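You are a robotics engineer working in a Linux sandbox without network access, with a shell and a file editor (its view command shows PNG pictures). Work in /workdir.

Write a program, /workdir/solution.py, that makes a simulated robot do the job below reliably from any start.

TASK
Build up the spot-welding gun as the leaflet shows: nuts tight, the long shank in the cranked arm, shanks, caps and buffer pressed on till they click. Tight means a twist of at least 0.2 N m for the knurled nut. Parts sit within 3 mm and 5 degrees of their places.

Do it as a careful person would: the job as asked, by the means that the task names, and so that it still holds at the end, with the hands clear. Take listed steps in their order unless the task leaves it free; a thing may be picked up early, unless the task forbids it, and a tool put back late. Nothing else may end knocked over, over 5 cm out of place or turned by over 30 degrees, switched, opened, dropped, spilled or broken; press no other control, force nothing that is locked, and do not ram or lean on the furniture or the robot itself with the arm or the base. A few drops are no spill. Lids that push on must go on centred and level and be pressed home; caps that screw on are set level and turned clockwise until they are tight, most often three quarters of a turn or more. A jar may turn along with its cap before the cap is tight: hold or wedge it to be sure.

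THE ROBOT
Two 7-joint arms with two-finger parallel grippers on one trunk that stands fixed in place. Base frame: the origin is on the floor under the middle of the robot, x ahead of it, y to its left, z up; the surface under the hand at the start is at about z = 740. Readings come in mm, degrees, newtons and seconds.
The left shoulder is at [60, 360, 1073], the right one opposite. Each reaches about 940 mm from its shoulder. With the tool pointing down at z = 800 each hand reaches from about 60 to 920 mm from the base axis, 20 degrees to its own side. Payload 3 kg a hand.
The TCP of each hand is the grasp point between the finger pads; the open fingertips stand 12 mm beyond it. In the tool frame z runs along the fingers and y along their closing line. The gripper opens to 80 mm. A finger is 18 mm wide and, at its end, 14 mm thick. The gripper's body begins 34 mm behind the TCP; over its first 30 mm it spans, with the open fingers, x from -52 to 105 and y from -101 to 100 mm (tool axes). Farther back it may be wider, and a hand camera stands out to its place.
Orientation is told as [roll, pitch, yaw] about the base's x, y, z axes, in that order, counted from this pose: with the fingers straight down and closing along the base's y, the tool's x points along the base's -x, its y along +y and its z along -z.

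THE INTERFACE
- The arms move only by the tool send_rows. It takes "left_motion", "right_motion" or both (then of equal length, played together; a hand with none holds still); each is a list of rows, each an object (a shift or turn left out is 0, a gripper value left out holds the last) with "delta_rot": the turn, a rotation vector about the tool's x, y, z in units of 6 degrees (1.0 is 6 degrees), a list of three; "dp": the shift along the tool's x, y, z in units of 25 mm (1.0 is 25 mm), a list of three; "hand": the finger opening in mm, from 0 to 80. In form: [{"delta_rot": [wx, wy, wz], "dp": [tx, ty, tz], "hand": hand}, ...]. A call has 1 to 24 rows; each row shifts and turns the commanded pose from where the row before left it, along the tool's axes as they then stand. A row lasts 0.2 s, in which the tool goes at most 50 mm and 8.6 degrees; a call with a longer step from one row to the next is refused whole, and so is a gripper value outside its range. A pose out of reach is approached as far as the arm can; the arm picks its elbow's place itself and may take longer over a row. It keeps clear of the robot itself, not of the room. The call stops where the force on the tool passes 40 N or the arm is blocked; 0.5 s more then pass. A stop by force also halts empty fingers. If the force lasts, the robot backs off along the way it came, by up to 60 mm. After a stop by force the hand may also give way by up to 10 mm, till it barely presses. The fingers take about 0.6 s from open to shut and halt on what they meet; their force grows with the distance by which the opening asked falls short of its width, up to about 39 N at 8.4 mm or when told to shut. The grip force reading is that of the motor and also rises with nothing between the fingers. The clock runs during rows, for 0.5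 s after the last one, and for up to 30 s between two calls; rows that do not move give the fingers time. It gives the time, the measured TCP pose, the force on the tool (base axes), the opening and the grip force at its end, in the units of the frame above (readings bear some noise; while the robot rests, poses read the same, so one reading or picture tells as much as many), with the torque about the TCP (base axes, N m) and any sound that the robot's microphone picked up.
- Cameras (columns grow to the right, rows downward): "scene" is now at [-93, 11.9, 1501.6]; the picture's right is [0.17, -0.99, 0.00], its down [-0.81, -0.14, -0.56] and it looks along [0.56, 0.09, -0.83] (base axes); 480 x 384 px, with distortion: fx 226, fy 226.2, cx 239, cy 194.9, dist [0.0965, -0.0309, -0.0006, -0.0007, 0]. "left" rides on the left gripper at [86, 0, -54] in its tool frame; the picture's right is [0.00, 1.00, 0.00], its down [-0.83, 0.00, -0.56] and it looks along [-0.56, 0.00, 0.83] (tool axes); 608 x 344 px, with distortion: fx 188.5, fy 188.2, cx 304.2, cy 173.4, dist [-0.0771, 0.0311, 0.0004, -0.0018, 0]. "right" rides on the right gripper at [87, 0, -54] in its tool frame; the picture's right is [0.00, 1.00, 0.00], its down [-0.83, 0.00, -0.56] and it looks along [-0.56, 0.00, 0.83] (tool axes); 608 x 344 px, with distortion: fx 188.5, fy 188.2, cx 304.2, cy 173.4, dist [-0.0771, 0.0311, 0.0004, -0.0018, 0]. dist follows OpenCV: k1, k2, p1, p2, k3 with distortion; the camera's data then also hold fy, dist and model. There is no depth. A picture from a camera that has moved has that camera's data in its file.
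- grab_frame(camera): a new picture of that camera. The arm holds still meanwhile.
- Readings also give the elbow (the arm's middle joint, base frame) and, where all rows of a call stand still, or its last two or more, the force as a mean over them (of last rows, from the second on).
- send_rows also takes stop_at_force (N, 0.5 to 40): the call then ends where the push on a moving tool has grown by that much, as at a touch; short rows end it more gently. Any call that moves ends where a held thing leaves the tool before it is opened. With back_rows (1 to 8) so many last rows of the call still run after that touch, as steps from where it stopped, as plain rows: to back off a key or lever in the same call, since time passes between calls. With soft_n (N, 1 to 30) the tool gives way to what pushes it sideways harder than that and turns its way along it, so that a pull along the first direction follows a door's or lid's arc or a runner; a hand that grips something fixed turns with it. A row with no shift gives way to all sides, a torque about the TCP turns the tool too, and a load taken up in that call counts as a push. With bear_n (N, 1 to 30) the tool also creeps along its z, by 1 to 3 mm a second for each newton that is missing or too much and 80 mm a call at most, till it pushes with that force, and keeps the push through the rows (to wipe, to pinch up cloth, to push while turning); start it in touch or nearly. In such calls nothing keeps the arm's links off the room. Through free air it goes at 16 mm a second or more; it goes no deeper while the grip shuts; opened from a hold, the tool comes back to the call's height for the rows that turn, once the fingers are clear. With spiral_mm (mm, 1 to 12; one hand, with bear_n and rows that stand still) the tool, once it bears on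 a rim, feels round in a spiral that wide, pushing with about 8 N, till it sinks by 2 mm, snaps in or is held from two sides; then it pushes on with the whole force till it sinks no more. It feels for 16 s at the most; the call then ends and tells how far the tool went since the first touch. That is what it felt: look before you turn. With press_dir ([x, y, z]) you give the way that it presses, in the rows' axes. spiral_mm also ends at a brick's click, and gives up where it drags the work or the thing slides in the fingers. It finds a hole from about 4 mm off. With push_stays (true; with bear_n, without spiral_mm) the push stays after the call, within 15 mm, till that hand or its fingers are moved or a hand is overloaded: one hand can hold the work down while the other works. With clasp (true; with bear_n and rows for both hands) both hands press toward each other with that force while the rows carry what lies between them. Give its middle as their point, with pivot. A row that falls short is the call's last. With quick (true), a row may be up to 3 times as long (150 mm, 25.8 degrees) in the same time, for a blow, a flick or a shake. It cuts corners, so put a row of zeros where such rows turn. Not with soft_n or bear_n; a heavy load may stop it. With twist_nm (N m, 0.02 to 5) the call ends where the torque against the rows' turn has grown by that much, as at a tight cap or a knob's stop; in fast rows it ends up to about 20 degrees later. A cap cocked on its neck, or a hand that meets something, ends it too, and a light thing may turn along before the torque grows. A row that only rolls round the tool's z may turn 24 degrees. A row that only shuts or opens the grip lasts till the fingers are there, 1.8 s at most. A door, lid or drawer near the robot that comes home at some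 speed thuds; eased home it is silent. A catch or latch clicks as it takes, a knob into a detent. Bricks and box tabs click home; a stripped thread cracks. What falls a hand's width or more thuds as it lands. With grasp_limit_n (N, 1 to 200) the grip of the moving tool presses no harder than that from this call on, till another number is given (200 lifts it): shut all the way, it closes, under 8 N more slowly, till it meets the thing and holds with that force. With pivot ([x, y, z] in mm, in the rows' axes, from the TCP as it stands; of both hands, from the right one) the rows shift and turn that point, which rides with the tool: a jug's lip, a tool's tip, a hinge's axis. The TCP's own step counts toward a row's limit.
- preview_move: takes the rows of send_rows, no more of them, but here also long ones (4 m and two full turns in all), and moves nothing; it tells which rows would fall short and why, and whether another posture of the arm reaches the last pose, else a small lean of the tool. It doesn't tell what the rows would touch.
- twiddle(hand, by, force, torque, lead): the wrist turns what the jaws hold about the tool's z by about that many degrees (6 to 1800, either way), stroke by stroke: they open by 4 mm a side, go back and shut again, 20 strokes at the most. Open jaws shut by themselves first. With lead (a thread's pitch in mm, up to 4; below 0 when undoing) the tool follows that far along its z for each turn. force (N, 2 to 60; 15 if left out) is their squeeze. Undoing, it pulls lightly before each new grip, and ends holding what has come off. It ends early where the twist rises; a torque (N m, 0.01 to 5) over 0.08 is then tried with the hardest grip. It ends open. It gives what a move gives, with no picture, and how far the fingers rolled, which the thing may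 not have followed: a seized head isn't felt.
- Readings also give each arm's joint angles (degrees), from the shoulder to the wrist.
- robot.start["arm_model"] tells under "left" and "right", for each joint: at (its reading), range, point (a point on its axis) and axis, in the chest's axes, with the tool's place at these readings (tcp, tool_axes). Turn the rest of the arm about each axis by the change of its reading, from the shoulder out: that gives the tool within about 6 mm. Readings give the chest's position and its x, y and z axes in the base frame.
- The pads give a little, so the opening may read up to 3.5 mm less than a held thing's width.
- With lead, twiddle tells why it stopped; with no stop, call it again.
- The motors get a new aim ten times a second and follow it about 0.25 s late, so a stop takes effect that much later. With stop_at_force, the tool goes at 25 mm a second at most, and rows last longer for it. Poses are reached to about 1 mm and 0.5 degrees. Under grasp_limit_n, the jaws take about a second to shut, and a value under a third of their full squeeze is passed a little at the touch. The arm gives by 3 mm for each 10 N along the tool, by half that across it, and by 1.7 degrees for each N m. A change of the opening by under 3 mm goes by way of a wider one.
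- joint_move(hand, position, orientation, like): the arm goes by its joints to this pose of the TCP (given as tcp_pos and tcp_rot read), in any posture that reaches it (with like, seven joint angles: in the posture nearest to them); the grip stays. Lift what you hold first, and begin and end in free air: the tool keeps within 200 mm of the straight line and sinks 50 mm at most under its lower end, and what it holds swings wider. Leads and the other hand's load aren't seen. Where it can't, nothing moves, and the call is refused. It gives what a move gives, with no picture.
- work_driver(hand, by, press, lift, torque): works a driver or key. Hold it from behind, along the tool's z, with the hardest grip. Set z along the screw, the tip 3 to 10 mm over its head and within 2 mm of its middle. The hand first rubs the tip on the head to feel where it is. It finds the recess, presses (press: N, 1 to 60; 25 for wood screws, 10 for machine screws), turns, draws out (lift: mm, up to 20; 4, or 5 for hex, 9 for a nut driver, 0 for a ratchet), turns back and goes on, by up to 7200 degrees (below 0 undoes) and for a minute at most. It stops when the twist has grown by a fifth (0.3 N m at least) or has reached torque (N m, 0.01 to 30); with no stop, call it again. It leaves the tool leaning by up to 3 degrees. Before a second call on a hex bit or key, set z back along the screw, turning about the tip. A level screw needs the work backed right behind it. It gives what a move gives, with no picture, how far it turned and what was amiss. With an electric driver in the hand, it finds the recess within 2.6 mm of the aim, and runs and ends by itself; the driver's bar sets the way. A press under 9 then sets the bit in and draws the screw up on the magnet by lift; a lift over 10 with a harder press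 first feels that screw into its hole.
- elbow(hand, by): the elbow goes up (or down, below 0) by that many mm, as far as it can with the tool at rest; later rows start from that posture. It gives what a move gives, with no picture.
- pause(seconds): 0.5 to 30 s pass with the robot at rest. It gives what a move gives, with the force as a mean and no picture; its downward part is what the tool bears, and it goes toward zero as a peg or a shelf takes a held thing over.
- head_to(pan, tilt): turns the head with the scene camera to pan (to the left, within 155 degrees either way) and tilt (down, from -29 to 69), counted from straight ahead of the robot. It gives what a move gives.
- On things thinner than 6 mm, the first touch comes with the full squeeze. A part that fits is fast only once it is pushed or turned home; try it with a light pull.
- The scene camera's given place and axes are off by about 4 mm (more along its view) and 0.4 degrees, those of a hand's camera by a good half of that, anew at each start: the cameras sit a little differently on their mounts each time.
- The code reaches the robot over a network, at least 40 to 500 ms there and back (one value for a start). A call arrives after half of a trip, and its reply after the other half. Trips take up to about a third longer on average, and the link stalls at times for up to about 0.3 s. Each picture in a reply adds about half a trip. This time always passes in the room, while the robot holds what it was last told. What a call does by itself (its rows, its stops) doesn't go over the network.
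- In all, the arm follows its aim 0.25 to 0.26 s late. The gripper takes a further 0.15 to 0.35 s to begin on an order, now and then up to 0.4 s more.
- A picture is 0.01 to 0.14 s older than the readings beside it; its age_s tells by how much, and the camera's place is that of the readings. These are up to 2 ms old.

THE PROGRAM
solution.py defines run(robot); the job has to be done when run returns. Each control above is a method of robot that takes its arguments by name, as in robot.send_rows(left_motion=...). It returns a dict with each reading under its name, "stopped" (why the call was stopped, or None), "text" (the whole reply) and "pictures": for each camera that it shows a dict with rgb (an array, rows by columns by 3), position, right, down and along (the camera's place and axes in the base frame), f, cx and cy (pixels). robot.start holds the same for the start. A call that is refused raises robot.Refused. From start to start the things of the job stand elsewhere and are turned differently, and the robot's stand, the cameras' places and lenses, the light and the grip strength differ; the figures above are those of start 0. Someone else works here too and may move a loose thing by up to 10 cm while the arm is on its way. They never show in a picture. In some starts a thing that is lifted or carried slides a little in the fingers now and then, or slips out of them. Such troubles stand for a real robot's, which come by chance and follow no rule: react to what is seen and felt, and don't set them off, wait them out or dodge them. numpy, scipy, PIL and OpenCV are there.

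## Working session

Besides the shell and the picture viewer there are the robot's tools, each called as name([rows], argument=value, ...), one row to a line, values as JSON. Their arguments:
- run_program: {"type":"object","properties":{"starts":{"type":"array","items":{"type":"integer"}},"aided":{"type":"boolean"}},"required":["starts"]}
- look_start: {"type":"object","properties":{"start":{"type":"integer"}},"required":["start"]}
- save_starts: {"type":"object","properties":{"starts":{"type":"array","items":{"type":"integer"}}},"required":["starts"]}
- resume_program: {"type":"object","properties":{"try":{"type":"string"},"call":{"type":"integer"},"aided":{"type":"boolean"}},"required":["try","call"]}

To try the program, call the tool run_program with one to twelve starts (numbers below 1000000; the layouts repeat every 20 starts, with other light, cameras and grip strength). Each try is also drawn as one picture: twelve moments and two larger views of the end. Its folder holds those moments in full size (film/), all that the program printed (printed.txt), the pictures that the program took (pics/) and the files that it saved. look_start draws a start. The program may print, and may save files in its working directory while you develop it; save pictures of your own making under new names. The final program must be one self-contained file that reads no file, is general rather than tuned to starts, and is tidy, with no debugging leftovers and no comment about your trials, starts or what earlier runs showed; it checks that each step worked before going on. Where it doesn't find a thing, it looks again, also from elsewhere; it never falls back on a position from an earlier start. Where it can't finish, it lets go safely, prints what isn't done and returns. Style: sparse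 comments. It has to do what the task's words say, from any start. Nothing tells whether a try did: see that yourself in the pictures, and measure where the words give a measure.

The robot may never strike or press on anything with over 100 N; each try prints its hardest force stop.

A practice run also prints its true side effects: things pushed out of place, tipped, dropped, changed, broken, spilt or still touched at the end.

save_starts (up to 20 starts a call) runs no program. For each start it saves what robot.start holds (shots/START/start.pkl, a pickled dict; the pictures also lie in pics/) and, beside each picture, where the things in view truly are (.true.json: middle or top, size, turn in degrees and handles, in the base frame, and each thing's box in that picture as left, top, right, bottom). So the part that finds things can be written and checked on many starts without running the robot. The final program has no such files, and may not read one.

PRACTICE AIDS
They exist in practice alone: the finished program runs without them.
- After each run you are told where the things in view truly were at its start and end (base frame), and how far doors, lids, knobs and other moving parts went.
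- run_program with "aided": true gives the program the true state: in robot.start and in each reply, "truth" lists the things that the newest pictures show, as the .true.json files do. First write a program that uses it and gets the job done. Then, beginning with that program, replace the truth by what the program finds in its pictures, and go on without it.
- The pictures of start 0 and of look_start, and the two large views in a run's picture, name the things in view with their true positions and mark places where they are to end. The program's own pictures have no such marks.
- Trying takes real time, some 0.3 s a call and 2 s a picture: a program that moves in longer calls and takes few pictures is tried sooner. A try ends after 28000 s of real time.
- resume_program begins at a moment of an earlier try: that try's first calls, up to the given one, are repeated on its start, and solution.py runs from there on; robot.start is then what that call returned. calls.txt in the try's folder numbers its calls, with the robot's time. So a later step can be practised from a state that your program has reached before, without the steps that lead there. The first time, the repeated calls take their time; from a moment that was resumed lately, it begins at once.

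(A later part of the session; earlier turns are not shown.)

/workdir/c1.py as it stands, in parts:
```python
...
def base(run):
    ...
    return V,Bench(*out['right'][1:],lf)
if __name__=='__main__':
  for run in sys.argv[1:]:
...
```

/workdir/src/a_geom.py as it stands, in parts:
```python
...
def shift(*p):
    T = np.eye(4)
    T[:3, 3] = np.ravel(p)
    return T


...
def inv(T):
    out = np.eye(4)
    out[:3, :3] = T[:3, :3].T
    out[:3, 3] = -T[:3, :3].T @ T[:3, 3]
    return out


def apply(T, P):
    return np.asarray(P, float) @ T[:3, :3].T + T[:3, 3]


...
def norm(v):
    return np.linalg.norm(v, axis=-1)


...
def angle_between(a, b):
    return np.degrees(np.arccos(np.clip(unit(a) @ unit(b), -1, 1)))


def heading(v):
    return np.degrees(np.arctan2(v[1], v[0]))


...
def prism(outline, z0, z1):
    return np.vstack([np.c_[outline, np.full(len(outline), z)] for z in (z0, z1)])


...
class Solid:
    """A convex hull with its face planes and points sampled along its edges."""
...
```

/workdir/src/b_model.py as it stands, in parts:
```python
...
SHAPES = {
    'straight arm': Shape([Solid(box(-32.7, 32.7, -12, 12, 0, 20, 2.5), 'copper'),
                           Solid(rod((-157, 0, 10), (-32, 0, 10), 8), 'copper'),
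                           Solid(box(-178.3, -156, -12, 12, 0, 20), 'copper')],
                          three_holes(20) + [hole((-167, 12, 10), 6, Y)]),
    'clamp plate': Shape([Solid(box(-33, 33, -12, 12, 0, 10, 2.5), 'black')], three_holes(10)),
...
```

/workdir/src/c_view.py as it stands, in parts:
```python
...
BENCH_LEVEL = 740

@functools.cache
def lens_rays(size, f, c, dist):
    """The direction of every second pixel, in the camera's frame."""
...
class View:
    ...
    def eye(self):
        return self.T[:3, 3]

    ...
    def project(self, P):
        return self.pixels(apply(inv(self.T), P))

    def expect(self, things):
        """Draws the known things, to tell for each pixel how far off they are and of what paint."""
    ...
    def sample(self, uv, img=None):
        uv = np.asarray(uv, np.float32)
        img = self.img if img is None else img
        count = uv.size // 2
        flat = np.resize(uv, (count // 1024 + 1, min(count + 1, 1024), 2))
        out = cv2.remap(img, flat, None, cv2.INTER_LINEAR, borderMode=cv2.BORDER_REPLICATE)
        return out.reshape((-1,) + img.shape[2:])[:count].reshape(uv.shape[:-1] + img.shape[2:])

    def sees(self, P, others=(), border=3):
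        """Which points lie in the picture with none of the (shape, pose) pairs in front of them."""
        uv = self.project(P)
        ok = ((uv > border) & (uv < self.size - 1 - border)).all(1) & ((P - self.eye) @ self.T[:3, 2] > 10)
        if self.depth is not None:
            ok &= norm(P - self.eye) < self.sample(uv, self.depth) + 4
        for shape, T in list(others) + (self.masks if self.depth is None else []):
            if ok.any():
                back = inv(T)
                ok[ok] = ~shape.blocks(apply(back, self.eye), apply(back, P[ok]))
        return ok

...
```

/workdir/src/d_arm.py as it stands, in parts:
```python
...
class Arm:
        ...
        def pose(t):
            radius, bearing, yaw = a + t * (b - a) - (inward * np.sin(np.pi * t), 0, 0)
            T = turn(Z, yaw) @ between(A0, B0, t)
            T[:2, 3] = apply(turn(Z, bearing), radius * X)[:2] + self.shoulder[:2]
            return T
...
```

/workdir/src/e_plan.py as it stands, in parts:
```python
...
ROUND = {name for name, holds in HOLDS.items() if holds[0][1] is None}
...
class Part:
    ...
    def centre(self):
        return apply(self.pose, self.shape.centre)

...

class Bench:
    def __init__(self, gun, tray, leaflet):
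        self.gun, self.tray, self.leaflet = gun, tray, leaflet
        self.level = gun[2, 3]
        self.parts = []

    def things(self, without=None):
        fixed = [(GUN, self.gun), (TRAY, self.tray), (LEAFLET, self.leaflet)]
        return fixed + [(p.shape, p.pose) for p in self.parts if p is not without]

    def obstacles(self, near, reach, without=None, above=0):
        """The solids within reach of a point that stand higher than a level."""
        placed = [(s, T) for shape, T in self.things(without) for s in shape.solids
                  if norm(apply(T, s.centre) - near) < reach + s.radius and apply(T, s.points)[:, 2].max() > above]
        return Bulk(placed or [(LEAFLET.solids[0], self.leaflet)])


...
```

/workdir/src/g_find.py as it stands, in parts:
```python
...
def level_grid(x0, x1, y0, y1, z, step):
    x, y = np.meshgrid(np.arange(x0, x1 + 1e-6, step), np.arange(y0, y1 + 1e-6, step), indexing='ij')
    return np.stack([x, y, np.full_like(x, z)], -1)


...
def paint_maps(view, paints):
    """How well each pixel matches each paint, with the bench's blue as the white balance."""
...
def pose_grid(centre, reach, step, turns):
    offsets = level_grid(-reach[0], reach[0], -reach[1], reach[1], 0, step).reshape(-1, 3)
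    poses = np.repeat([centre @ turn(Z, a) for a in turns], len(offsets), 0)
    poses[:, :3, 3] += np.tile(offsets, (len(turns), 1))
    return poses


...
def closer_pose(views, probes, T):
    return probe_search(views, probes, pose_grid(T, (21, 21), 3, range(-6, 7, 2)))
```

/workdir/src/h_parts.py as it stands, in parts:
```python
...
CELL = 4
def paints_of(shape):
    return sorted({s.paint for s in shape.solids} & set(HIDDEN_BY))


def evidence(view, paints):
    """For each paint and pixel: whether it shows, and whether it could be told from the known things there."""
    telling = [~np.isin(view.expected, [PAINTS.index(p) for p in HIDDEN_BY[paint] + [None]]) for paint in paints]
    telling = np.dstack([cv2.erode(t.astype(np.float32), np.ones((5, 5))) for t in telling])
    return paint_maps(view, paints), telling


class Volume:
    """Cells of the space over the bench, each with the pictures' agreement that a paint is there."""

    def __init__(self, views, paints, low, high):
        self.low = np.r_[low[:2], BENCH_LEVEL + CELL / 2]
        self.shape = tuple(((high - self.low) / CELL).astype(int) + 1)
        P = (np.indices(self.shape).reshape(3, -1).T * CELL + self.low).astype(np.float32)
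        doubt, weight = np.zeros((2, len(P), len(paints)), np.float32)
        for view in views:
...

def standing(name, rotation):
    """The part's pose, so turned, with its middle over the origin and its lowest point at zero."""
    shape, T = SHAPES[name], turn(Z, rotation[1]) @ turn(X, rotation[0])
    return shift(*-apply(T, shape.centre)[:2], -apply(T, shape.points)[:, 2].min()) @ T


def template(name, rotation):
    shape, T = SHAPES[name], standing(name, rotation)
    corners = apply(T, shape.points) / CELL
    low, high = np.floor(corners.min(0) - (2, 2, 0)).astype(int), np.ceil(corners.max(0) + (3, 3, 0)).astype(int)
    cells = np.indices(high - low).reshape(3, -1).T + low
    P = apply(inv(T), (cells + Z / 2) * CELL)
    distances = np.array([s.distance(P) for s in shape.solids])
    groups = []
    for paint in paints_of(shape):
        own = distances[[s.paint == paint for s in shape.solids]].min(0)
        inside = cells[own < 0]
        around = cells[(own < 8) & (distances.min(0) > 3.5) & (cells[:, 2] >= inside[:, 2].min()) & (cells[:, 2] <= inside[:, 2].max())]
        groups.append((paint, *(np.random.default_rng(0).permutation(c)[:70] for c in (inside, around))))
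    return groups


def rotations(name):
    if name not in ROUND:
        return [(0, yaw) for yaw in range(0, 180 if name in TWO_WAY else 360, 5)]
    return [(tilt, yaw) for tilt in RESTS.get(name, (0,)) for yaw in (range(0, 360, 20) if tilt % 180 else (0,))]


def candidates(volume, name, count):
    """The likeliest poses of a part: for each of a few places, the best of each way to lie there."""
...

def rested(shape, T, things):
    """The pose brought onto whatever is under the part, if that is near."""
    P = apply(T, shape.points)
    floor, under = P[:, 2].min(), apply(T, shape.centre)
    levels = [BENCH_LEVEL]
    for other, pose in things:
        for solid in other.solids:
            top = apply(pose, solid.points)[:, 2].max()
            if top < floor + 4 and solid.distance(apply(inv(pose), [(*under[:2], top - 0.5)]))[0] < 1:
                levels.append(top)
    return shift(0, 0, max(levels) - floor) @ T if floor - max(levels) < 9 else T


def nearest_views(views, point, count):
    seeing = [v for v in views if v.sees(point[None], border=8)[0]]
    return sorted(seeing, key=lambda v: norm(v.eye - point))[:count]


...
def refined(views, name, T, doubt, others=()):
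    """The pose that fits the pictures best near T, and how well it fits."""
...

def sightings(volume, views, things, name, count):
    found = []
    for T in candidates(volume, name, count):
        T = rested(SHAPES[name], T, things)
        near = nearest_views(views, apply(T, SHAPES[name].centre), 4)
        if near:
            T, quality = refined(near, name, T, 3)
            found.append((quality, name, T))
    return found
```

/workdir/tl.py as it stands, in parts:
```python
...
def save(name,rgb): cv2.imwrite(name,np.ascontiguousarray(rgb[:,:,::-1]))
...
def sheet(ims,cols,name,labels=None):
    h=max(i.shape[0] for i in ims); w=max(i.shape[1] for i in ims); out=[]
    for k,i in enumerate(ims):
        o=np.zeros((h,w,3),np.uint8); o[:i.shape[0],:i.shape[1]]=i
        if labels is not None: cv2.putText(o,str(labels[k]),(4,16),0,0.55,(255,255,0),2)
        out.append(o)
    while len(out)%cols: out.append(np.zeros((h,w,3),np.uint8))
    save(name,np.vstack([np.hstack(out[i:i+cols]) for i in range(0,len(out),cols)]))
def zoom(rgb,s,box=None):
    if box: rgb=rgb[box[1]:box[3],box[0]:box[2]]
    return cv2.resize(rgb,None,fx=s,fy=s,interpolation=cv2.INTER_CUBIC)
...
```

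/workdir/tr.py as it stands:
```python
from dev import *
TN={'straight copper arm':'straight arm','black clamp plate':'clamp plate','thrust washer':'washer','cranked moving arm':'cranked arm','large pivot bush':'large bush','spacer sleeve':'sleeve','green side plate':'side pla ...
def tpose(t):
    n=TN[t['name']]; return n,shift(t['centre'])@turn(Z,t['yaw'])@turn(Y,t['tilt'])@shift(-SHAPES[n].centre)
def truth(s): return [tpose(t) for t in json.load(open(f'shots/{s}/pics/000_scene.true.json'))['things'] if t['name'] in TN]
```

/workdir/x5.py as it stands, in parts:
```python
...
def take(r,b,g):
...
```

```bash
cd /workdir && python - <<'E'
p='src/h_parts.py'; s=open(p).read()
old=s[s.index("class Volume:"):s.index("def standing(")]
new='''def bench_outline(views):
    """The bench top, as a solid over all the ground that the pictures show in its colour."""
    P = level_grid(100, 1200, -800, 1000, BENCH_LEVEL, 8)
    votes = np.zeros(P.shape[:2], np.float32)
    for view in views:
        ok = view.sees(P.reshape(-1, 3)).reshape(votes.shape) & (norm(P - view.eye) < 600)
        votes[ok] += view.sample(view.project(P[ok]), paint_maps(view, ['bench'])[..., 0]) - 0.5
    solid = cv2.morphologyEx((votes > 0.2).astype(np.uint8), cv2.MORPH_OPEN, np.ones((4, 4)))
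    _, labels, stats, _ = cv2.connectedComponentsWithStats(solid)
    return Solid(prism(P[np.isin(labels, np.flatnonzero(stats[1:, 4] > 400) + 1)][:, :2], 0, 2000), edges=False)


class Volume:
    """Cells of the space over the bench, each with the pictures' agreement that a paint is there."""

    def __init__(self, views, paints, outline, centre, reach, height):
        low = np.maximum(centre - reach, outline.points.min(0))
        high = np.minimum(centre + reach, outline.points.max(0))
        ground = level_grid(low[0], high[0], low[1], high[1], BENCH_LEVEL + CELL / 2, CELL)
        self.size = (*ground.shape[:2], height // CELL)
        self.P = (ground[:, :, None] + CELL * np.outer(range(self.size[2]), Z)).reshape(-1, 3).astype(np.float32)
        over_bench = np.repeat(outline.distance(ground).ravel() < 0, self.size[2])
        doubt, weight = np.zeros((2, len(paints), len(self.P)), np.float32)
        for view in views:
            index = np.flatnonzero(over_bench & (norm(self.P - view.eye.astype(np.float32)) < 400))
            uv, distance = view.project(self.P[index]), norm(self.P[index] - view.eye)
            ok = view.holds(uv) & (distance < view.sample(uv, view.depth) + 2)
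            index, uv, nearness = index[ok], uv[ok], (200 / distance[ok]) ** 2
            shows, telling = evidence(view, paints)
            for k in range(len(paints)):
                w = view.sample(uv, telling[..., k].copy()) * nearness
                doubt[k, index] += w * (1 - view.sample(uv, shows[..., k].copy()))
                weight[k, index] += w
        self.cells = dict(zip(paints, np.exp(-3 * doubt / (weight + 1e-3)) * weight / (weight + 0.1)))

    def remove(self, part):
        index = np.flatnonzero(norm(self.P - part.centre) < part.shape.radius + 8)
        index = index[part.shape.distance(apply(inv(part.pose), self.P[index])) < 7]
        for cells in self.cells.values():
            cells[index] = 0

    def matches(self, name, rotation):
        """The scores and places at which the part, so turned, fills cells of its paints and has none around it."""
        groups = template(name, rotation)
        paint, inside, _ = groups[0]
        anchor = inside[norm(inside - inside.mean(0)).argmin()]
        strides = np.array([self.size[1] * self.size[2], self.size[2], 1])
        index = np.flatnonzero(self.cells[paint] > 0.4)
        level = index % self.size[2] - anchor[2]
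        ok = (level >= 0) & (level + max(g[1][:, 2].max() for g in groups) < self.size[2])
        index, score = index[ok], -0.01 * level[ok]
        for paint, inside, around in groups:
            for probes, weight in ((inside, 1), (around, -1)):
                score += weight / len(groups) * self.cells[paint].take(index[:, None] + (probes - anchor) @ strides, mode='clip').mean(1)
        return score, self.P[index] - CELL * (anchor + Z / 2)


'''
s=s.replace(old,new)
s=s.replace("if top < floor + 4 and","if top < floor + 10 and")
s=s.replace("def template(name","@functools.cache\ndef template(name")
old=s[s.index("def sightings("):]
new='''def sightings(volume, views, things, name, count):
    found = []
    for T in candidates(volume, name, count):
        T = rested(SHAPES[name], T, things)
        near = nearest_views(views, apply(T, SHAPES[name].centre), 4)
        if near:
            part = Part(name, T)
            part.pose, quality = refined(near, name, T, 3)
            found.append((quality + 0.05 * (T[2, 2] > 0.99), part))
    return found


def identify(bench, views, names, centre, reach, height=48):
    """Looks for the named parts among what the bench's known things do not explain; the surest go first."""
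    for view in views:
        view.expect(bench.things())
    paints = sorted({paint for name in names for paint in paints_of(SHAPES[name])})
    volume = Volume(views, paints, bench.outline, centre, reach, height)
    names, parts = list(names), []
    for least, large in ((0.5, True), (0.6, False), (0.5, False), (0.42, True), (0.42, False)):
        found = [f for name in set(names) if (name not in ROUND) == large
                 for f in sightings(volume, views, bench.things(), name, 1 if large else names.count(name) + 2)]
        for quality, part in sorted(found, key=lambda f: -f[0]):
            if quality > least and part.name in names and not any(part.overlaps(other) for other in parts):
                part.quality = quality
                parts.append(part)
                names.remove(part.name)
                volume.remove(part)
    return parts
'''
s=s.replace(old,new)
open(p,'w').write(s)
p='src/c_view.py'; s=open(p).read()
s=s.replace('''    def sees(self''','''    def holds(self, uv, border=3):
        return ((uv > border) & (uv < self.size - 1 - border)).all(-1)

    def sees(self''')
s=s.replace("ok = ((uv > border) & (uv < self.size - 1 - border)).all(1) & ","ok = self.holds(uv, border) & ")
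open(p,'w').write(s)
p='src/e_plan.py'; s=open(p).read()
s=s.replace('''

class Bench:''','''
    def overlaps(self, other):
        return any(b.shape.distance(apply(inv(b.pose) @ a.pose, [s.centre for s in a.shape.solids])).min() < 2
                   for a, b in ((self, other), (other, self)))


class Bench:''')
s=s.replace("        self.parts = []\n","        self.outline, self.parts = None, []\n")
open(p,'w').write(s)
p='src/g_find.py'; s=open(p).read()
s=s.replace("pose_grid(T, (21, 21), 3, range(-6, 7, 2))","pose_grid(T, (28, 28), 4, range(-6, 7, 2))")
open(p,'w').write(s)
s=open('c1.py').read()
s=s[:s.index("if __name__")]+'''KIT=[n for n in SHAPES]+['nut']*4+['cap']
if __name__=='__main__':
  for run in sys.argv[1:]:
    V,b=base(run); t=time.time(); b.outline=bench_outline(V); P=identify(b,V,KIT,b.gun[:3,3],800)
    tru=truth(int(run.split('start')[1])%20); o=[]
    for p in P:
        e=min([(norm(p.centre-apply(U,SHAPES[m].centre)),angle_between(U[:3,2],Z)) for m,U in tru if m==p.name]+[(999,0)]); tl=angle_between(p.pose[:3,2],Z)
        if 'shank' in p.name or p.name=='cap': o.append('%s %.2f %s y%d'%(p.name[:5],p.quality,apply(inv(b.tray),p.pose[:3,3]).round().astype(int),round(heading((inv(b.tray)@p.pose)[:3,2]))))
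        elif e[0]>1.7 or p.quality<0.65 or abs(tl-e[1])>3: o.append('%s %.2f e%.1f t%d/%d'%(p.name,p.quality,e[0],tl,e[1]))
    miss=list(KIT); [miss.remove(p.name) for p in P]
    print(run,'%.0fs'%(time.time()-t),b.outline.points.min(0)[:2],b.outline.points.max(0)[:2],'MISSING',miss,' | '.join(o))
'''
open('c1.py','w').write(s)
E
export OMP_NUM_THREADS=1; python c1.py 009_start5 009_start7 & python c1.py 009_start0 009_start2; wait
```

```text
009_start5 31s [ 268. -440.] [988. 856.] MISSING ['cap', 'cap'] straight arm 0.88 e2.1 t0/0 | small bush 0.81 e999.0 t0/0 | long  0.80 [-26 -31  16] y-90 | short 0.77 [-73 -82  16] y90 | washer 0.54 e5.5 t0/0
009_start7 32s [ 476. -384.] [1180.  904.] MISSING ['large bush', 'small bush', 'cap', 'cap'] short 0.85 [-73 -82  16] y90 | long  0.84 [-26 -31  16] y-90 | sleeve 0.66 e2.2 t89/89 | washer 0.63 e4.9 t0/0
009_start0 right [ 2.2   4.47 -4.94] [ 0.03 -0.04  0.02] gun [495.38  90.44 739.94] -90.03 tray [ 535.93 -233.12] -86.5 0.63 4479 0.73 3343 4.6s
009_start0 left [ 1.29  0.63 -3.36] [-0.11 -0.01  0.13] gun [495.69  89.28 740.01] -89.98 tray [ 536.01 -234.45] -86.4 0.72 3500 0.71 1080 2.1s
  leaflet [-20.  -4.] [2.3  0.24] 0.35 4280
009_start0 29s [ 220. -536.] [932. 752.] MISSING [] short 0.83 [-73 -82  16] y90 | long  0.81 [-26 -31  16] y-90 | cap 0.73 [ 71 -50  16] y-91 | cap 0.66 [ 24 -70  16] y90
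009_start2 right [ 1.15  0.47 -1.14] [ 0.19  0.1  -0.01] gun [546.1   39.3  739.91] -90.07 tray [ 510.75 -277.81] -90.0 0.61 4364 0.75 3433 4.2s
009_start2 left [-2.93  1.46  0.22] [0.08 0.04 0.23] gun [546.35  40.46 739.8 ] -90.04 tray [ 510.86 -276.05] -89.9 0.72 3589 0.65 1530 1.8s
  leaflet [-12.  -4.] [ 4.58 -1.02] 0.40 4056
009_start2 28s [ 268. -592.] [980. 704.] MISSING ['sleeve', 'cap', 'cap'] short 0.85 [-73 -82  16] y90 | long  0.83 [-26 -31  16] y-90 | washer 0.54 e5.7 t0/0
```

```bash
cd /workdir && python - <<'E'
p='src/h_parts.py'; s=open(p).read()
old=s[s.index("def rested("):s.index("def nearest_views")]
new='''def rested(shape, T, things):
    """The pose brought onto each surface under the part that is near enough to bear it."""
    floor, under = apply(T, shape.points)[:, 2].min(), apply(T, shape.centre)
    levels = set()
    for other, pose in things:
        for solid in other.solids:
            top = apply(pose, solid.points)[:, 2].max()
            if abs(top - floor) < 10 and solid.distance(apply(inv(pose), [(*under[:2], top - 0.5)]))[0] < 0:
                levels.add(round(top, 1))
    levels = levels or [BENCH_LEVEL if floor < BENCH_LEVEL + 10 else floor]
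    return [shift(0, 0, level - floor) @ T for level in levels]


'''
s=s.replace(old,new)
s=s.replace('''    for T in candidates(volume, name, count):
        T = rested(SHAPES[name], T, things)
''','''    for T in [T for guess in candidates(volume, name, count) for T in rested(SHAPES[name], guess, things)]:
''')
old=s[s.index("    def remove(self"):s.index("    def matches")]
new='''    def remove(self, part):
        ground = self.P[::self.size[2]] * (1, 1, 0)
        distance = np.min([part.shape.distance(apply(inv(part.pose), ground + z * Z)) for z in (part.floor + 4, part.centre[2])], 0)
        for cells in self.cells.values():
            cells[np.repeat(distance < 7, self.size[2])] = 0

'''
s=s.replace(old,new)
open(p,'w').write(s)
E
cat > c2.py <<'E'
from c1 import *
run=sys.argv[1]; V,b=base(run); b.outline=bench_outline(V)
import dev
_s=sightings
def sg(vol,views,things,name,count):
    f=_s(vol,views,things,name,count)
    if name in sys.argv[2:]: print(name,[('%.2f'%q,p.centre.round().astype(int).tolist(),round(angle_between(p.pose[:3,2],Z))) for q,p in sorted(f,key=lambda f:-f[0])[:7]])
    sg.vol=vol
    return f
dev.sightings=sg
P=identify(b,V,KIT,b.gun[:3,3],800); print([p.name for p in P])
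vol=Volume(V,['copper','grey','black'],b.outline,b.gun[:3,3],800,48)
im=np.dstack([vol.cells[p].reshape(vol.size)[::-1,::-1,1:5].mean(2) for p in ('copper','grey','black')]); save(f'v/{run}.png',zoom((im*255).astype(np.uint8),3))
E
export OMP_NUM_THREADS=1; python c2.py 009_start7 cap 'large bush' 'small bush' & python c2.py 009_start2 sleeve; wait; python -c "
from dev import *
sheet([cv2.imread(f'v/009_start{s}.png')[:,:,::-1] for s in (7,2)],2,'v/a.png')"
```

```text
sleeve [('0.33', [650, -198, 755], 0), ('0.27', [311, -578, 778], 90), ('0.26', [310, -578, 778], 90), ('0.22', [291, 698, 750], 90), ('0.21', [291, 698, 750], 90), ('0.20', [648, -205, 750], 90), ('0.20', [648, -205, 750], 90)]
sleeve [('0.32', [569, 156, 775], 0), ('0.27', [311, -578, 778], 90), ('0.26', [310, -578, 778], 90), ('0.23', [568, 152, 770], 90), ('0.23', [568, 152, 770], 90), ('0.22', [291, 698, 750], 90), ('0.21', [291, 698, 750], 90)]
sleeve [('0.32', [569, 156, 775], 0), ('0.27', [311, -578, 778], 90), ('0.26', [310, -578, 778], 90), ('0.23', [568, 152, 770], 90), ('0.23', [568, 152, 770], 90), ('0.22', [291, 698, 750], 90), ('0.21', [291, 698, 750], 90)]
['side plate', 'shunt', 'straight arm', 'cranked arm', 'clamp plate', 'pin', 'nut', 'nut', 'small bush', 'short shank', 'nut', 'nut', 'long shank', 'large bush', 'nut', 'buffer', 'washer', 'cap', 'cap']
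cap [('0.68', [667, -25, 756], 90), ('0.58', [659, -25, 756], 90), ('0.56', [650, -71, 756], 90), ('0.54', [680, -72, 756], 90), ('0.50', [657, -72, 756], 90), ('0.47', [665, -72, 756], 90), ('0.47', [665, -24, 759], 0)]
large bush [('0.36', [517, -240, 752], 73), ('0.35', [515, -243, 752], 73), ('0.31', [658, -23, 759], 73), ('0.31', [519, -239, 752], 73), ('0.30', [657, -73, 760], 73), ('0.29', [655, -73, 760], 73), ('0.29', [659, -24, 759], 73)]
small bush [('0.43', [665, -24, 756], 67), ('0.43', [664, -25, 755], 0), ('0.42', [648, -73, 755], 0), ('0.40', [677, -73, 755], 0), ('0.40', [683, -72, 756], 67), ('0.38', [650, -71, 755], 180), ('0.36', [670, -22, 756], 67)]
cap [('0.71', [658, -169, 756], 90), ('0.56', [662, -169, 756], 90), ('0.48', [848, -7, 748], 90), ('0.47', [852, -6, 748], 90), ('0.46', [662, -168, 759], 0), ('0.45', [849, -11, 748], 90), ('0.45', [661, -168, 756], 90)]
small bush [('0.78', [849, -7, 747], 0), ('0.52', [852, -4, 748], 67), ('0.47', [848, -11, 748], 67), ('0.40', [848, -4, 748], 67), ('0.34', [517, -231, 768], 67), ('0.31', [508, -233, 759], 0), ('0.30', [517, -250, 747], 0)]
large bush [('0.36', [517, -240, 752], 73), ('0.35', [515, -243, 752], 73), ('0.31', [519, -239, 752], 73), ('0.29', [521, -252, 752], 73), ('0.27', [519, -235, 752], 73), ('0.22', [851, -5, 752], 0), ('0.19', [853, -12, 752], 73)]
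cap [('0.68', [661, -122, 756], 90), ('0.57', [656, -122, 756], 90), ('0.48', [657, -121, 759], 0), ('0.38', [520, -237, 760], 90), ('0.35', [660, -123, 756], 90), ('0.33', [519, -240, 748], 90), ('0.33', [513, -236, 771], 0)]
large bush [('0.36', [517, -240, 752], 73), ('0.35', [515, -243, 752], 73), ('0.31', [519, -239, 752], 73), ('0.29', [521, -252, 752], 73), ('0.27', [519, -235, 752], 73), ('0.25', [660, -123, 760], 73), ('0.20', [661, -121, 760], 73)]
['side plate', 'clamp plate', 'shunt', 'straight arm', 'cranked arm', 'pin', 'short shank', 'long shank', 'nut', 'nut', 'nut', 'nut', 'nut', 'washer', 'buffer', 'sleeve', 'small bush', 'cap', 'cap']
```

View /workdir/v/a.png

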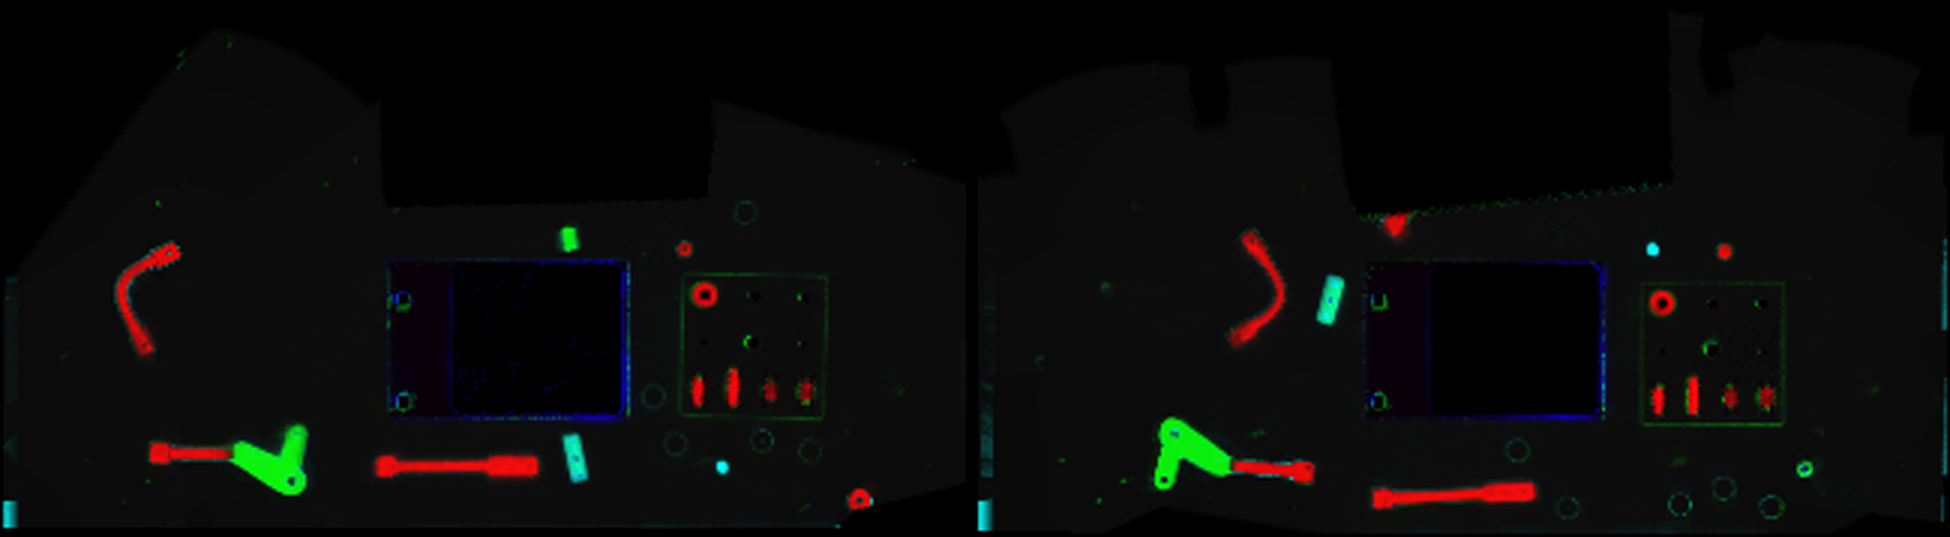

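run_program(starts=[1,3,4,6,8,9,10,11])

```text
start 1: the program ran to its end; ended at 84 s after 44 calls; force stops 0; side effects: none; picture: runs/010_start1/film.png
truly, at the start (base frame, mm): straight copper arm middle [437.0, 269.0, 750.0], turned 106.0 degrees; black clamp plate middle [456.0, 475.0, 745.0], turned 37.0 degrees; thrust washer middle [677.0, -60.0, 757.0], turned -90.0 degrees; cranked moving arm middle [493.0, 580.0, 760.0], turned 0.0 degrees; large pivot bush middle [759.0, 15.0, 752.0], turned 16.0 degrees; spacer sleeve middle [456.0, -291.0, 755.0], turned 46.0 degrees; green side plate middle [472.0, 34.0, 745.0], turned 11.0 degrees; small link bush middle [391.0, 21.0, 747.0], turned 131.0 degrees; link pin middle [435.0, 86.0, 759.0], turned -134.0 degrees; braided copper shunt middle [751.0, 553.0, 747.0], turned -119.0 degrees; knurled nut middle [384.0, 106.0, 747.0], turned -116.0 degrees; knurled nut middle [667.0, -277.0, 747.0], turned 83.0 degrees; knurled nut middle [445.0, -79.0, 747.0], turned -11.0 degrees; knurled nut middle [432.0, -189.0, 747.0], turned 17.0 degrees; knurled nut middle [461.0, 130.0, 747.0], turned -95.0 degrees; rubber buffer middle [397.0, -118.0, 749.0], turned -56.0 degrees
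truly, at the end (base frame, mm): straight copper arm middle [437.0, 269.0, 750.0], turned 106.0 degrees; black clamp plate middle [456.0, 475.0, 745.0], turned 37.0 degrees; thrust washer middle [677.0, -60.0, 757.0], turned -90.0 degrees; cranked moving arm middle [493.0, 580.0, 760.0], turned 0.0 degrees; large pivot bush middle [759.0, 15.0, 752.0], turned 16.0 degrees; spacer sleeve middle [456.0, -291.0, 755.0], turned 46.0 degrees; green side plate middle [472.0, 34.0, 745.0], turned 11.0 degrees; small link bush middle [391.0, 21.0, 747.0], turned 131.0 degrees; link pin middle [435.0, 86.0, 759.0], turned -134.0 degrees; braided copper shunt middle [751.0, 553.0, 747.0], turned -119.0 degrees; knurled nut middle [384.0, 106.0, 747.0], turned -116.0 degrees; knurled nut middle [667.0, -277.0, 747.0], turned 83.0 degrees; knurled nut middle [445.0, -79.0, 747.0], turned -11.0 degrees; knurled nut middle [432.0, -189.0, 747.0], turned 17.0 degrees; knurled nut middle [461.0, 130.0, 747.0], turned -95.0 degrees; rubber buffer middle [397.0, -118.0, 749.0], turned -56.0 degrees
oups = template(name, rotation)
  File "solution.py", line 1075, in template
    around = cells[(own < 8) & (distances.min(0) > 3.5) & (cells[:, 2] >= inside[:, 2].min()) & (cells[:, 2] <= inside[:, 2].max())]
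                                                                          ~~~~~~~~~~~~~~~~^^
    return umr_minimum(a, axis, None, out, keepdims, initial, where)
ValueError: zero-size array to reduction operation minimum which has no identity

calls 44 pics 20 sim 83.7 real 224 cpu 44 MB 301 began 17:16:46

start 3: the program ran to its end; ended at 86 s after 44 calls; force stops 0; side effects: none; picture: runs/010_start3/film.png
truly, at the start (base frame, mm): straight copper arm middle [293.0, 279.0, 750.0], turned -89.0 degrees; black clamp plate middle [383.0, 362.0, 745.0], turned -99.0 degrees; thrust washer middle [577.0, -110.0, 757.0], turned -90.0 degrees; cranked moving arm middle [352.0, 530.0, 760.0], turned -119.0 degrees; large pivot bush middle [646.0, -196.0, 752.0], turned -144.0 degrees; spacer sleeve middle [495.0, -62.0, 755.0], turned -81.0 degrees; green side plate middle [529.0, 373.0, 745.0], turned -63.0 degrees; small link bush middle [301.0, -163.0, 747.0], turned -175.0 degrees; link pin middle [495.0, -268.0, 767.0], turned -175.0 degrees; braided copper shunt middle [619.0, 523.0, 747.0], turned -124.0 degrees; knurled nut middle [349.0, -140.0, 747.0], turned -13.0 degrees; knurled nut middle [315.0, 78.0, 747.0], turned 55.0 degrees; knurled nut middle [344.0, -6.0, 747.0], turned 167.0 degrees; knurled nut middle [328.0, -237.0, 747.0], turned 45.0 degrees; knurled nut middle [665.0, -255.0, 747.0], turned -162.0 degrees; rubber buffer middle [681.0, -172.0, 749.0], turned -99.0 degrees
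truly, at the end (base frame, mm): straight copper arm middle [293.0, 279.0, 750.0], turned -89.0 degrees; black clamp plate middle [383.0, 362.0, 745.0], turned -99.0 degrees; thrust washer middle [577.0, -110.0, 757.0], turned -90.0 degrees; cranked moving arm middle [352.0, 530.0, 760.0], turned -119.0 degrees; large pivot bush middle [646.0, -196.0, 752.0], turned -144.0 degrees; spacer sleeve middle [495.0, -62.0, 755.0], turned -81.0 degrees; green side plate middle [529.0, 373.0, 745.0], turned -63.0 degrees; small link bush middle [301.0, -163.0, 747.0], turned -175.0 degrees; link pin middle [495.0, -268.0, 767.0], turned -175.0 degrees; braided copper shunt middle [619.0, 523.0, 747.0], turned -124.0 degrees; knurled nut middle [349.0, -140.0, 747.0], turned -13.0 degrees; knurled nut middle [315.0, 78.0, 747.0], turned 55.0 degrees; knurled nut middle [344.0, -6.0, 747.0], turned 167.0 degrees; knurled nut middle [328.0, -237.0, 747.0], turned 45.0 degrees; knurled nut middle [665.0, -255.0, 747.0], turned -162.0 degrees; rubber buffer middle [681.0, -172.0, 749.0], turned -99.0 degrees
oups = template(name, rotation)
  File "solution.py", line 1075, in template
    around = cells[(own < 8) & (distances.min(0) > 3.5) & (cells[:, 2] >= inside[:, 2].min()) & (cells[:, 2] <= inside[:, 2].max())]
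                                                                          ~~~~~~~~~~~~~~~~^^
    return umr_minimum(a, axis, None, out, keepdims, initial, where)
ValueError: zero-size array to reduction operation minimum which has no identity

calls 44 pics 20 sim 85.6 real 186 cpu 36 MB 314 began 17:16:45

start 4: the program ran to its end; ended at 77 s after 44 calls; force stops 0; side effects: none; picture: runs/010_start4/film.png
truly, at the start (base frame, mm): straight copper arm middle [299.0, 212.0, 750.0], turned -92.0 degrees; black clamp plate middle [420.0, 267.0, 745.0], turned 142.0 degrees; thrust washer middle [491.0, -181.0, 757.0], turned -82.0 degrees; cranked moving arm middle [313.0, 497.0, 760.0], turned -96.0 degrees; large pivot bush middle [654.0, -156.0, 752.0], turned 127.0 degrees; spacer sleeve middle [676.0, -77.0, 755.0], turned 48.0 degrees; green side plate middle [298.0, 19.0, 745.0], turned 9.0 degrees; small link bush middle [299.0, -293.0, 747.0], turned -46.0 degrees; link pin middle [359.0, 101.0, 759.0], turned -176.0 degrees; braided copper shunt middle [472.0, 542.0, 747.0], turned 1.0 degrees; knurled nut middle [361.0, -118.0, 747.0], turned 87.0 degrees; knurled nut middle [286.0, -346.0, 747.0], turned 13.0 degrees; knurled nut middle [291.0, -199.0, 747.0], turned 124.0 degrees; knurled nut middle [311.0, -36.0, 747.0], turned 179.0 degrees; knurled nut middle [489.0, -118.0, 747.0], turned 12.0 degrees; rubber buffer middle [753.0, -166.0, 749.0], turned 8.0 degrees
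truly, at the end (base frame, mm): straight copper arm middle [299.0, 212.0, 750.0], turned -92.0 degrees; black clamp plate middle [420.0, 267.0, 745.0], turned 142.0 degrees; thrust washer middle [491.0, -181.0, 757.0], turned -82.0 degrees; cranked moving arm middle [313.0, 497.0, 760.0], turned -96.0 degrees; large pivot bush middle [654.0, -156.0, 752.0], turned 127.0 degrees; spacer sleeve middle [676.0, -77.0, 755.0], turned 48.0 degrees; green side plate middle [298.0, 19.0, 745.0], turned 9.0 degrees; small link bush middle [299.0, -293.0, 747.0], turned -46.0 degrees; link pin middle [359.0, 101.0, 759.0], turned -176.0 degrees; braided copper shunt middle [472.0, 542.0, 747.0], turned 1.0 degrees; knurled nut middle [361.0, -118.0, 747.0], turned 87.0 degrees; knurled nut middle [286.0, -346.0, 747.0], turned 13.0 degrees; knurled nut middle [291.0, -199.0, 747.0], turned 124.0 degrees; knurled nut middle [311.0, -36.0, 747.0], turned 179.0 degrees; knurled nut middle [489.0, -118.0, 747.0], turned 12.0 degrees; rubber buffer middle [753.0, -166.0, 749.0], turned 8.0 degrees
oups = template(name, rotation)
  File "solution.py", line 1075, in template
    around = cells[(own < 8) & (distances.min(0) > 3.5) & (cells[:, 2] >= inside[:, 2].min()) & (cells[:, 2] <= inside[:, 2].max())]
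                                                                          ~~~~~~~~~~~~~~~~^^
    return umr_minimum(a, axis, None, out, keepdims, initial, where)
ValueError: zero-size array to reduction operation minimum which has no identity

calls 44 pics 20 sim 77.0 real 218 cpu 46 MB 301 began 17:17:30

start 6: the program ran to its end; ended at 79 s after 44 calls; force stops 0; side effects: none; picture: runs/010_start6/film.png
truly, at the start (base frame, mm): straight copper arm middle [300.0, 228.0, 750.0], turned -96.0 degrees; black clamp plate middle [383.0, 280.0, 745.0], turned -63.0 degrees; thrust washer middle [585.0, -170.0, 757.0], turned -89.0 degrees; cranked moving arm middle [448.0, 595.0, 760.0], turned -48.0 degrees; large pivot bush middle [331.0, -271.0, 752.0], turned 169.0 degrees; spacer sleeve middle [352.0, -93.0, 755.0], turned 178.0 degrees; green side plate middle [374.0, 134.0, 745.0], turned -86.0 degrees; small link bush middle [666.0, -217.0, 747.0], turned 68.0 degrees; link pin middle [639.0, 50.0, 759.0], turned 82.0 degrees; braided copper shunt middle [438.0, 393.0, 747.0], turned 7.0 degrees; knurled nut middle [281.0, -40.0, 747.0], turned -98.0 degrees; knurled nut middle [719.0, -199.0, 747.0], turned 124.0 degrees; knurled nut middle [325.0, 52.0, 747.0], turned -29.0 degrees; knurled nut middle [347.0, -22.0, 747.0], turned -64.0 degrees; knurled nut middle [324.0, -171.0, 747.0], turned -152.0 degrees; rubber buffer middle [573.0, -110.0, 749.0], turned -127.0 degrees
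truly, at the end (base frame, mm): straight copper arm middle [300.0, 228.0, 750.0], turned -96.0 degrees; black clamp plate middle [383.0, 280.0, 745.0], turned -63.0 degrees; thrust washer middle [585.0, -170.0, 757.0], turned -89.0 degrees; cranked moving arm middle [448.0, 595.0, 760.0], turned -48.0 degrees; large pivot bush middle [331.0, -271.0, 752.0], turned 169.0 degrees; spacer sleeve middle [352.0, -93.0, 755.0], turned 178.0 degrees; green side plate middle [374.0, 134.0, 745.0], turned -86.0 degrees; small link bush middle [666.0, -217.0, 747.0], turned 68.0 degrees; link pin middle [639.0, 50.0, 759.0], turned 82.0 degrees; braided copper shunt middle [438.0, 393.0, 747.0], turned 7.0 degrees; knurled nut middle [281.0, -40.0, 747.0], turned -98.0 degrees; knurled nut middle [719.0, -199.0, 747.0], turned 124.0 degrees; knurled nut middle [325.0, 52.0, 747.0], turned -29.0 degrees; knurled nut middle [347.0, -22.0, 747.0], turned -64.0 degrees; knurled nut middle [324.0, -171.0, 747.0], turned -152.0 degrees; rubber buffer middle [573.0, -110.0, 749.0], turned -127.0 degrees
oups = template(name, rotation)
  File "solution.py", line 1075, in template
    around = cells[(own < 8) & (distances.min(0) > 3.5) & (cells[:, 2] >= inside[:, 2].min()) & (cells[:, 2] <= inside[:, 2].max())]
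                                                                          ~~~~~~~~~~~~~~~~^^
    return umr_minimum(a, axis, None, out, keepdims, initial, where)
ValueError: zero-size array to reduction operation minimum which has no identity

calls 44 pics 20 sim 78.8 real 202 cpu 37 MB 292 began 17:17:35

start 8: the program ran to its end; ended at 90 s after 45 calls; force stops 0; side effects: none; picture: runs/010_start8/film.png
truly, at the start (base frame, mm): straight copper arm middle [401.0, 304.0, 750.0], turned -89.0 degrees; black clamp plate middle [669.0, 623.0, 745.0], turned -73.0 degrees; thrust washer middle [654.0, -77.0, 757.0], turned -97.0 degrees; cranked moving arm middle [471.0, 569.0, 760.0], turned -107.0 degrees; large pivot bush middle [647.0, 2.0, 751.0], turned 140.0 degrees; spacer sleeve middle [787.0, -98.0, 755.0], turned -18.0 degrees; green side plate middle [475.0, 233.0, 745.0], turned -90.0 degrees; small link bush middle [550.0, -208.0, 755.0], turned 97.0 degrees; link pin middle [633.0, -136.0, 767.0], turned -120.0 degrees; braided copper shunt middle [654.0, 463.0, 747.0], turned -31.0 degrees; knurled nut middle [482.0, 137.0, 747.0], turned 177.0 degrees; knurled nut middle [442.0, -45.0, 747.0], turned -64.0 degrees; knurled nut middle [433.0, -138.0, 747.0], turned 6.0 degrees; knurled nut middle [389.0, -159.0, 747.0], turned -82.0 degrees; knurled nut middle [401.0, -266.0, 747.0], turned 177.0 degrees; rubber buffer middle [827.0, -58.0, 749.0], turned -145.0 degrees
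truly, at the end (base frame, mm): straight copper arm middle [401.0, 304.0, 750.0], turned -89.0 degrees; black clamp plate middle [669.0, 623.0, 745.0], turned -73.0 degrees; thrust washer middle [654.0, -77.0, 757.0], turned -97.0 degrees; cranked moving arm middle [471.0, 569.0, 760.0], turned -107.0 degrees; large pivot bush middle [647.0, 2.0, 751.0], turned 140.0 degrees; spacer sleeve middle [787.0, -98.0, 755.0], turned -18.0 degrees; green side plate middle [475.0, 233.0, 745.0], turned -90.0 degrees; small link bush middle [550.0, -208.0, 755.0], turned 97.0 degrees; link pin middle [633.0, -136.0, 767.0], turned -120.0 degrees; braided copper shunt middle [654.0, 463.0, 747.0], turned -31.0 degrees; knurled nut middle [482.0, 137.0, 747.0], turned 177.0 degrees; knurled nut middle [442.0, -45.0, 747.0], turned -64.0 degrees; knurled nut middle [433.0, -138.0, 747.0], turned 6.0 degrees; knurled nut middle [389.0, -159.0, 747.0], turned -82.0 degrees; knurled nut middle [401.0, -266.0, 747.0], turned 177.0 degrees; rubber buffer middle [827.0, -58.0, 749.0], turned -145.0 degrees
oups = template(name, rotation)
  File "solution.py", line 1075, in template
    around = cells[(own < 8) & (distances.min(0) > 3.5) & (cells[:, 2] >= inside[:, 2].min()) & (cells[:, 2] <= inside[:, 2].max())]
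                                                                          ~~~~~~~~~~~~~~~~^^
    return umr_minimum(a, axis, None, out, keepdims, initial, where)
ValueError: zero-size array to reduction operation minimum which has no identity

calls 45 pics 20 sim 89.3 real 246 cpu 45 MB 301 began 17:16:46

start 9: the program ran to its end; ended at 82 s after 44 calls; force stops 0; side effects: none; picture: runs/010_start9/film.png
truly, at the start (base frame, mm): straight copper arm middle [323.0, 161.0, 750.0], turned -85.0 degrees; black clamp plate middle [548.0, 312.0, 745.0], turned -59.0 degrees; thrust washer middle [580.0, -133.0, 757.0], turned -85.0 degrees; cranked moving arm middle [349.0, 406.0, 760.0], turned 81.0 degrees; large pivot bush middle [360.0, -317.0, 752.0], turned 8.0 degrees; spacer sleeve middle [544.0, -298.0, 763.0], turned -143.0 degrees; green side plate middle [387.0, 95.0, 745.0], turned -88.0 degrees; small link bush middle [584.0, -250.0, 756.0], turned 88.0 degrees; link pin middle [304.0, -152.0, 759.0], turned 21.0 degrees; braided copper shunt middle [528.0, 475.0, 747.0], turned -129.0 degrees; knurled nut middle [461.0, 281.0, 747.0], turned -81.0 degrees; knurled nut middle [316.0, -79.0, 747.0], turned 51.0 degrees; knurled nut middle [363.0, 5.0, 747.0], turned 12.0 degrees; knurled nut middle [666.0, -164.0, 747.0], turned -30.0 degrees; knurled nut middle [660.0, -356.0, 747.0], turned -158.0 degrees; rubber buffer middle [495.0, -377.0, 749.0], turned 172.0 degrees
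truly, at the end (base frame, mm): straight copper arm middle [323.0, 161.0, 750.0], turned -85.0 degrees; black clamp plate middle [548.0, 312.0, 745.0], turned -59.0 degrees; thrust washer middle [580.0, -133.0, 757.0], turned -85.0 degrees; cranked moving arm middle [349.0, 406.0, 760.0], turned 81.0 degrees; large pivot bush middle [360.0, -317.0, 752.0], turned 8.0 degrees; spacer sleeve middle [544.0, -298.0, 763.0], turned -143.0 degrees; green side plate middle [387.0, 95.0, 745.0], turned -88.0 degrees; small link bush middle [584.0, -250.0, 756.0], turned 88.0 degrees; link pin middle [304.0, -152.0, 759.0], turned 21.0 degrees; braided copper shunt middle [528.0, 475.0, 747.0], turned -129.0 degrees; knurled nut middle [461.0, 281.0, 747.0], turned -81.0 degrees; knurled nut middle [316.0, -79.0, 747.0], turned 51.0 degrees; knurled nut middle [363.0, 5.0, 747.0], turned 12.0 degrees; knurled nut middle [666.0, -164.0, 747.0], turned -30.0 degrees; knurled nut middle [660.0, -356.0, 747.0], turned -158.0 degrees; rubber buffer middle [495.0, -377.0, 749.0], turned 172.0 degrees
oups = template(name, rotation)
  File "solution.py", line 1075, in template
    around = cells[(own < 8) & (distances.min(0) > 3.5) & (cells[:, 2] >= inside[:, 2].min()) & (cells[:, 2] <= inside[:, 2].max())]
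                                                                          ~~~~~~~~~~~~~~~~^^
    return umr_minimum(a, axis, None, out, keepdims, initial, where)
ValueError: zero-size array to reduction operation minimum which has no identity

calls 44 pics 20 sim 81.7 real 210 cpu 44 MB 301 began 17:16:46

start 10: the program ran to its end; ended at 86 s after 46 calls; force stops 0; side effects: none; picture: runs/010_start10/film.png
truly, at the start (base frame, mm): straight copper arm middle [428.0, 391.0, 750.0], turned -79.0 degrees; black clamp plate middle [428.0, 187.0, 745.0], turned 100.0 degrees; thrust washer middle [677.0, -10.0, 757.0], turned -90.0 degrees; cranked moving arm middle [515.0, 678.0, 760.0], turned -109.0 degrees; large pivot bush middle [740.0, -124.0, 752.0], turned 125.0 degrees; spacer sleeve middle [506.0, 72.0, 755.0], turned -171.0 degrees; green side plate middle [493.0, 163.0, 745.0], turned 107.0 degrees; small link bush middle [738.0, 41.0, 747.0], turned -176.0 degrees; link pin middle [449.0, -87.0, 759.0], turned -11.0 degrees; braided copper shunt middle [688.0, 442.0, 747.0], turned -172.0 degrees; knurled nut middle [561.0, 419.0, 747.0], turned -19.0 degrees; knurled nut middle [466.0, -219.0, 747.0], turned 104.0 degrees; knurled nut middle [549.0, 51.0, 747.0], turned -118.0 degrees; knurled nut middle [458.0, 76.0, 747.0], turned -117.0 degrees; knurled nut middle [410.0, 12.0, 747.0], turned -79.0 degrees; rubber buffer middle [398.0, -109.0, 749.0], turned -118.0 degrees
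truly, at the end (base frame, mm): straight copper arm middle [428.0, 391.0, 750.0], turned -79.0 degrees; black clamp plate middle [428.0, 187.0, 745.0], turned 100.0 degrees; thrust washer middle [677.0, -10.0, 757.0], turned -90.0 degrees; cranked moving arm middle [515.0, 678.0, 760.0], turned -109.0 degrees; large pivot bush middle [740.0, -124.0, 752.0], turned 125.0 degrees; spacer sleeve middle [506.0, 72.0, 755.0], turned -171.0 degrees; green side plate middle [493.0, 163.0, 745.0], turned 107.0 degrees; small link bush middle [738.0, 41.0, 747.0], turned -176.0 degrees; link pin middle [449.0, -87.0, 759.0], turned -11.0 degrees; braided copper shunt middle [688.0, 442.0, 747.0], turned -172.0 degrees; knurled nut middle [561.0, 419.0, 747.0], turned -19.0 degrees; knurled nut middle [466.0, -219.0, 747.0], turned 104.0 degrees; knurled nut middle [549.0, 51.0, 747.0], turned -118.0 degrees; knurled nut middle [458.0, 76.0, 747.0], turned -117.0 degrees; knurled nut middle [410.0, 12.0, 747.0], turned -79.0 degrees; rubber buffer middle [398.0, -109.0, 749.0], turned -118.0 degrees
oups = template(name, rotation)
  File "solution.py", line 1075, in template
    around = cells[(own < 8) & (distances.min(0) > 3.5) & (cells[:, 2] >= inside[:, 2].min()) & (cells[:, 2] <= inside[:, 2].max())]
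                                                                          ~~~~~~~~~~~~~~~~^^
    return umr_minimum(a, axis, None, out, keepdims, initial, where)
ValueError: zero-size array to reduction operation minimum which has no identity

calls 46 pics 20 sim 85.6 real 213 cpu 44 MB 300 began 17:17:34

start 11: the program ran to its end; ended at 88 s after 44 calls; force stops 0; side effects: none; picture: runs/010_start11/film.png
truly, at the start (base frame, mm): straight copper arm middle [263.0, 243.0, 750.0], turned -91.0 degrees; black clamp plate middle [311.0, 254.0, 745.0], turned 85.0 degrees; thrust washer middle [509.0, -115.0, 757.0], turned -91.0 degrees; cranked moving arm middle [286.0, 478.0, 760.0], turned -87.0 degrees; large pivot bush middle [348.0, -29.0, 752.0], turned 173.0 degrees; spacer sleeve middle [468.0, -223.0, 763.0], turned -19.0 degrees; green side plate middle [298.0, 38.0, 745.0], turned -11.0 degrees; small link bush middle [523.0, -312.0, 747.0], turned -23.0 degrees; link pin middle [547.0, -55.0, 759.0], turned -147.0 degrees; braided copper shunt middle [463.0, 459.0, 747.0], turned 106.0 degrees; knurled nut middle [313.0, -187.0, 747.0], turned -97.0 degrees; knurled nut middle [246.0, -87.0, 747.0], turned -91.0 degrees; knurled nut middle [280.0, -29.0, 747.0], turned -98.0 degrees; knurled nut middle [383.0, -323.0, 747.0], turned 121.0 degrees; knurled nut middle [275.0, -131.0, 747.0], turned 176.0 degrees; rubber buffer middle [568.0, -348.0, 749.0], turned -102.0 degrees
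truly, at the end (base frame, mm): straight copper arm middle [263.0, 243.0, 750.0], turned -91.0 degrees; black clamp plate middle [311.0, 254.0, 745.0], turned 85.0 degrees; thrust washer middle [509.0, -115.0, 757.0], turned -91.0 degrees; cranked moving arm middle [286.0, 478.0, 760.0], turned -87.0 degrees; large pivot bush middle [348.0, -29.0, 752.0], turned 173.0 degrees; spacer sleeve middle [468.0, -223.0, 763.0], turned -19.0 degrees; green side plate middle [298.0, 38.0, 745.0], turned -11.0 degrees; small link bush middle [523.0, -312.0, 747.0], turned -23.0 degrees; link pin middle [547.0, -55.0, 759.0], turned -147.0 degrees; braided copper shunt middle [463.0, 459.0, 747.0], turned 106.0 degrees; knurled nut middle [313.0, -187.0, 747.0], turned -97.0 degrees; knurled nut middle [246.0, -87.0, 747.0], turned -91.0 degrees; knurled nut middle [280.0, -29.0, 747.0], turned -98.0 degrees; knurled nut middle [383.0, -323.0, 747.0], turned 121.0 degrees; knurled nut middle [275.0, -131.0, 747.0], turned 176.0 degrees; rubber buffer middle [568.0, -348.0, 749.0], turned -102.0 degrees
oups = template(name, rotation)
  File "solution.py", line 1075, in template
    around = cells[(own < 8) & (distances.min(0) > 3.5) & (cells[:, 2] >= inside[:, 2].min()) & (cells[:, 2] <= inside[:, 2].max())]
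                                                                          ~~~~~~~~~~~~~~~~^^
    return umr_minimum(a, axis, None, out, keepdims, initial, where)
ValueError: zero-size array to reduction operation minimum which has no identity

calls 44 pics 20 sim 87.8 real 211 cpu 41 MB 287 began 17:17:35
```

```bash
cd /workdir && python - <<'E'
from dev import *
for n in SHAPES:
    for r in rotations(n):
        try: template(n,r)
        except ValueError: print(n,r)
E
```

```text
small bush (0, 0)
```

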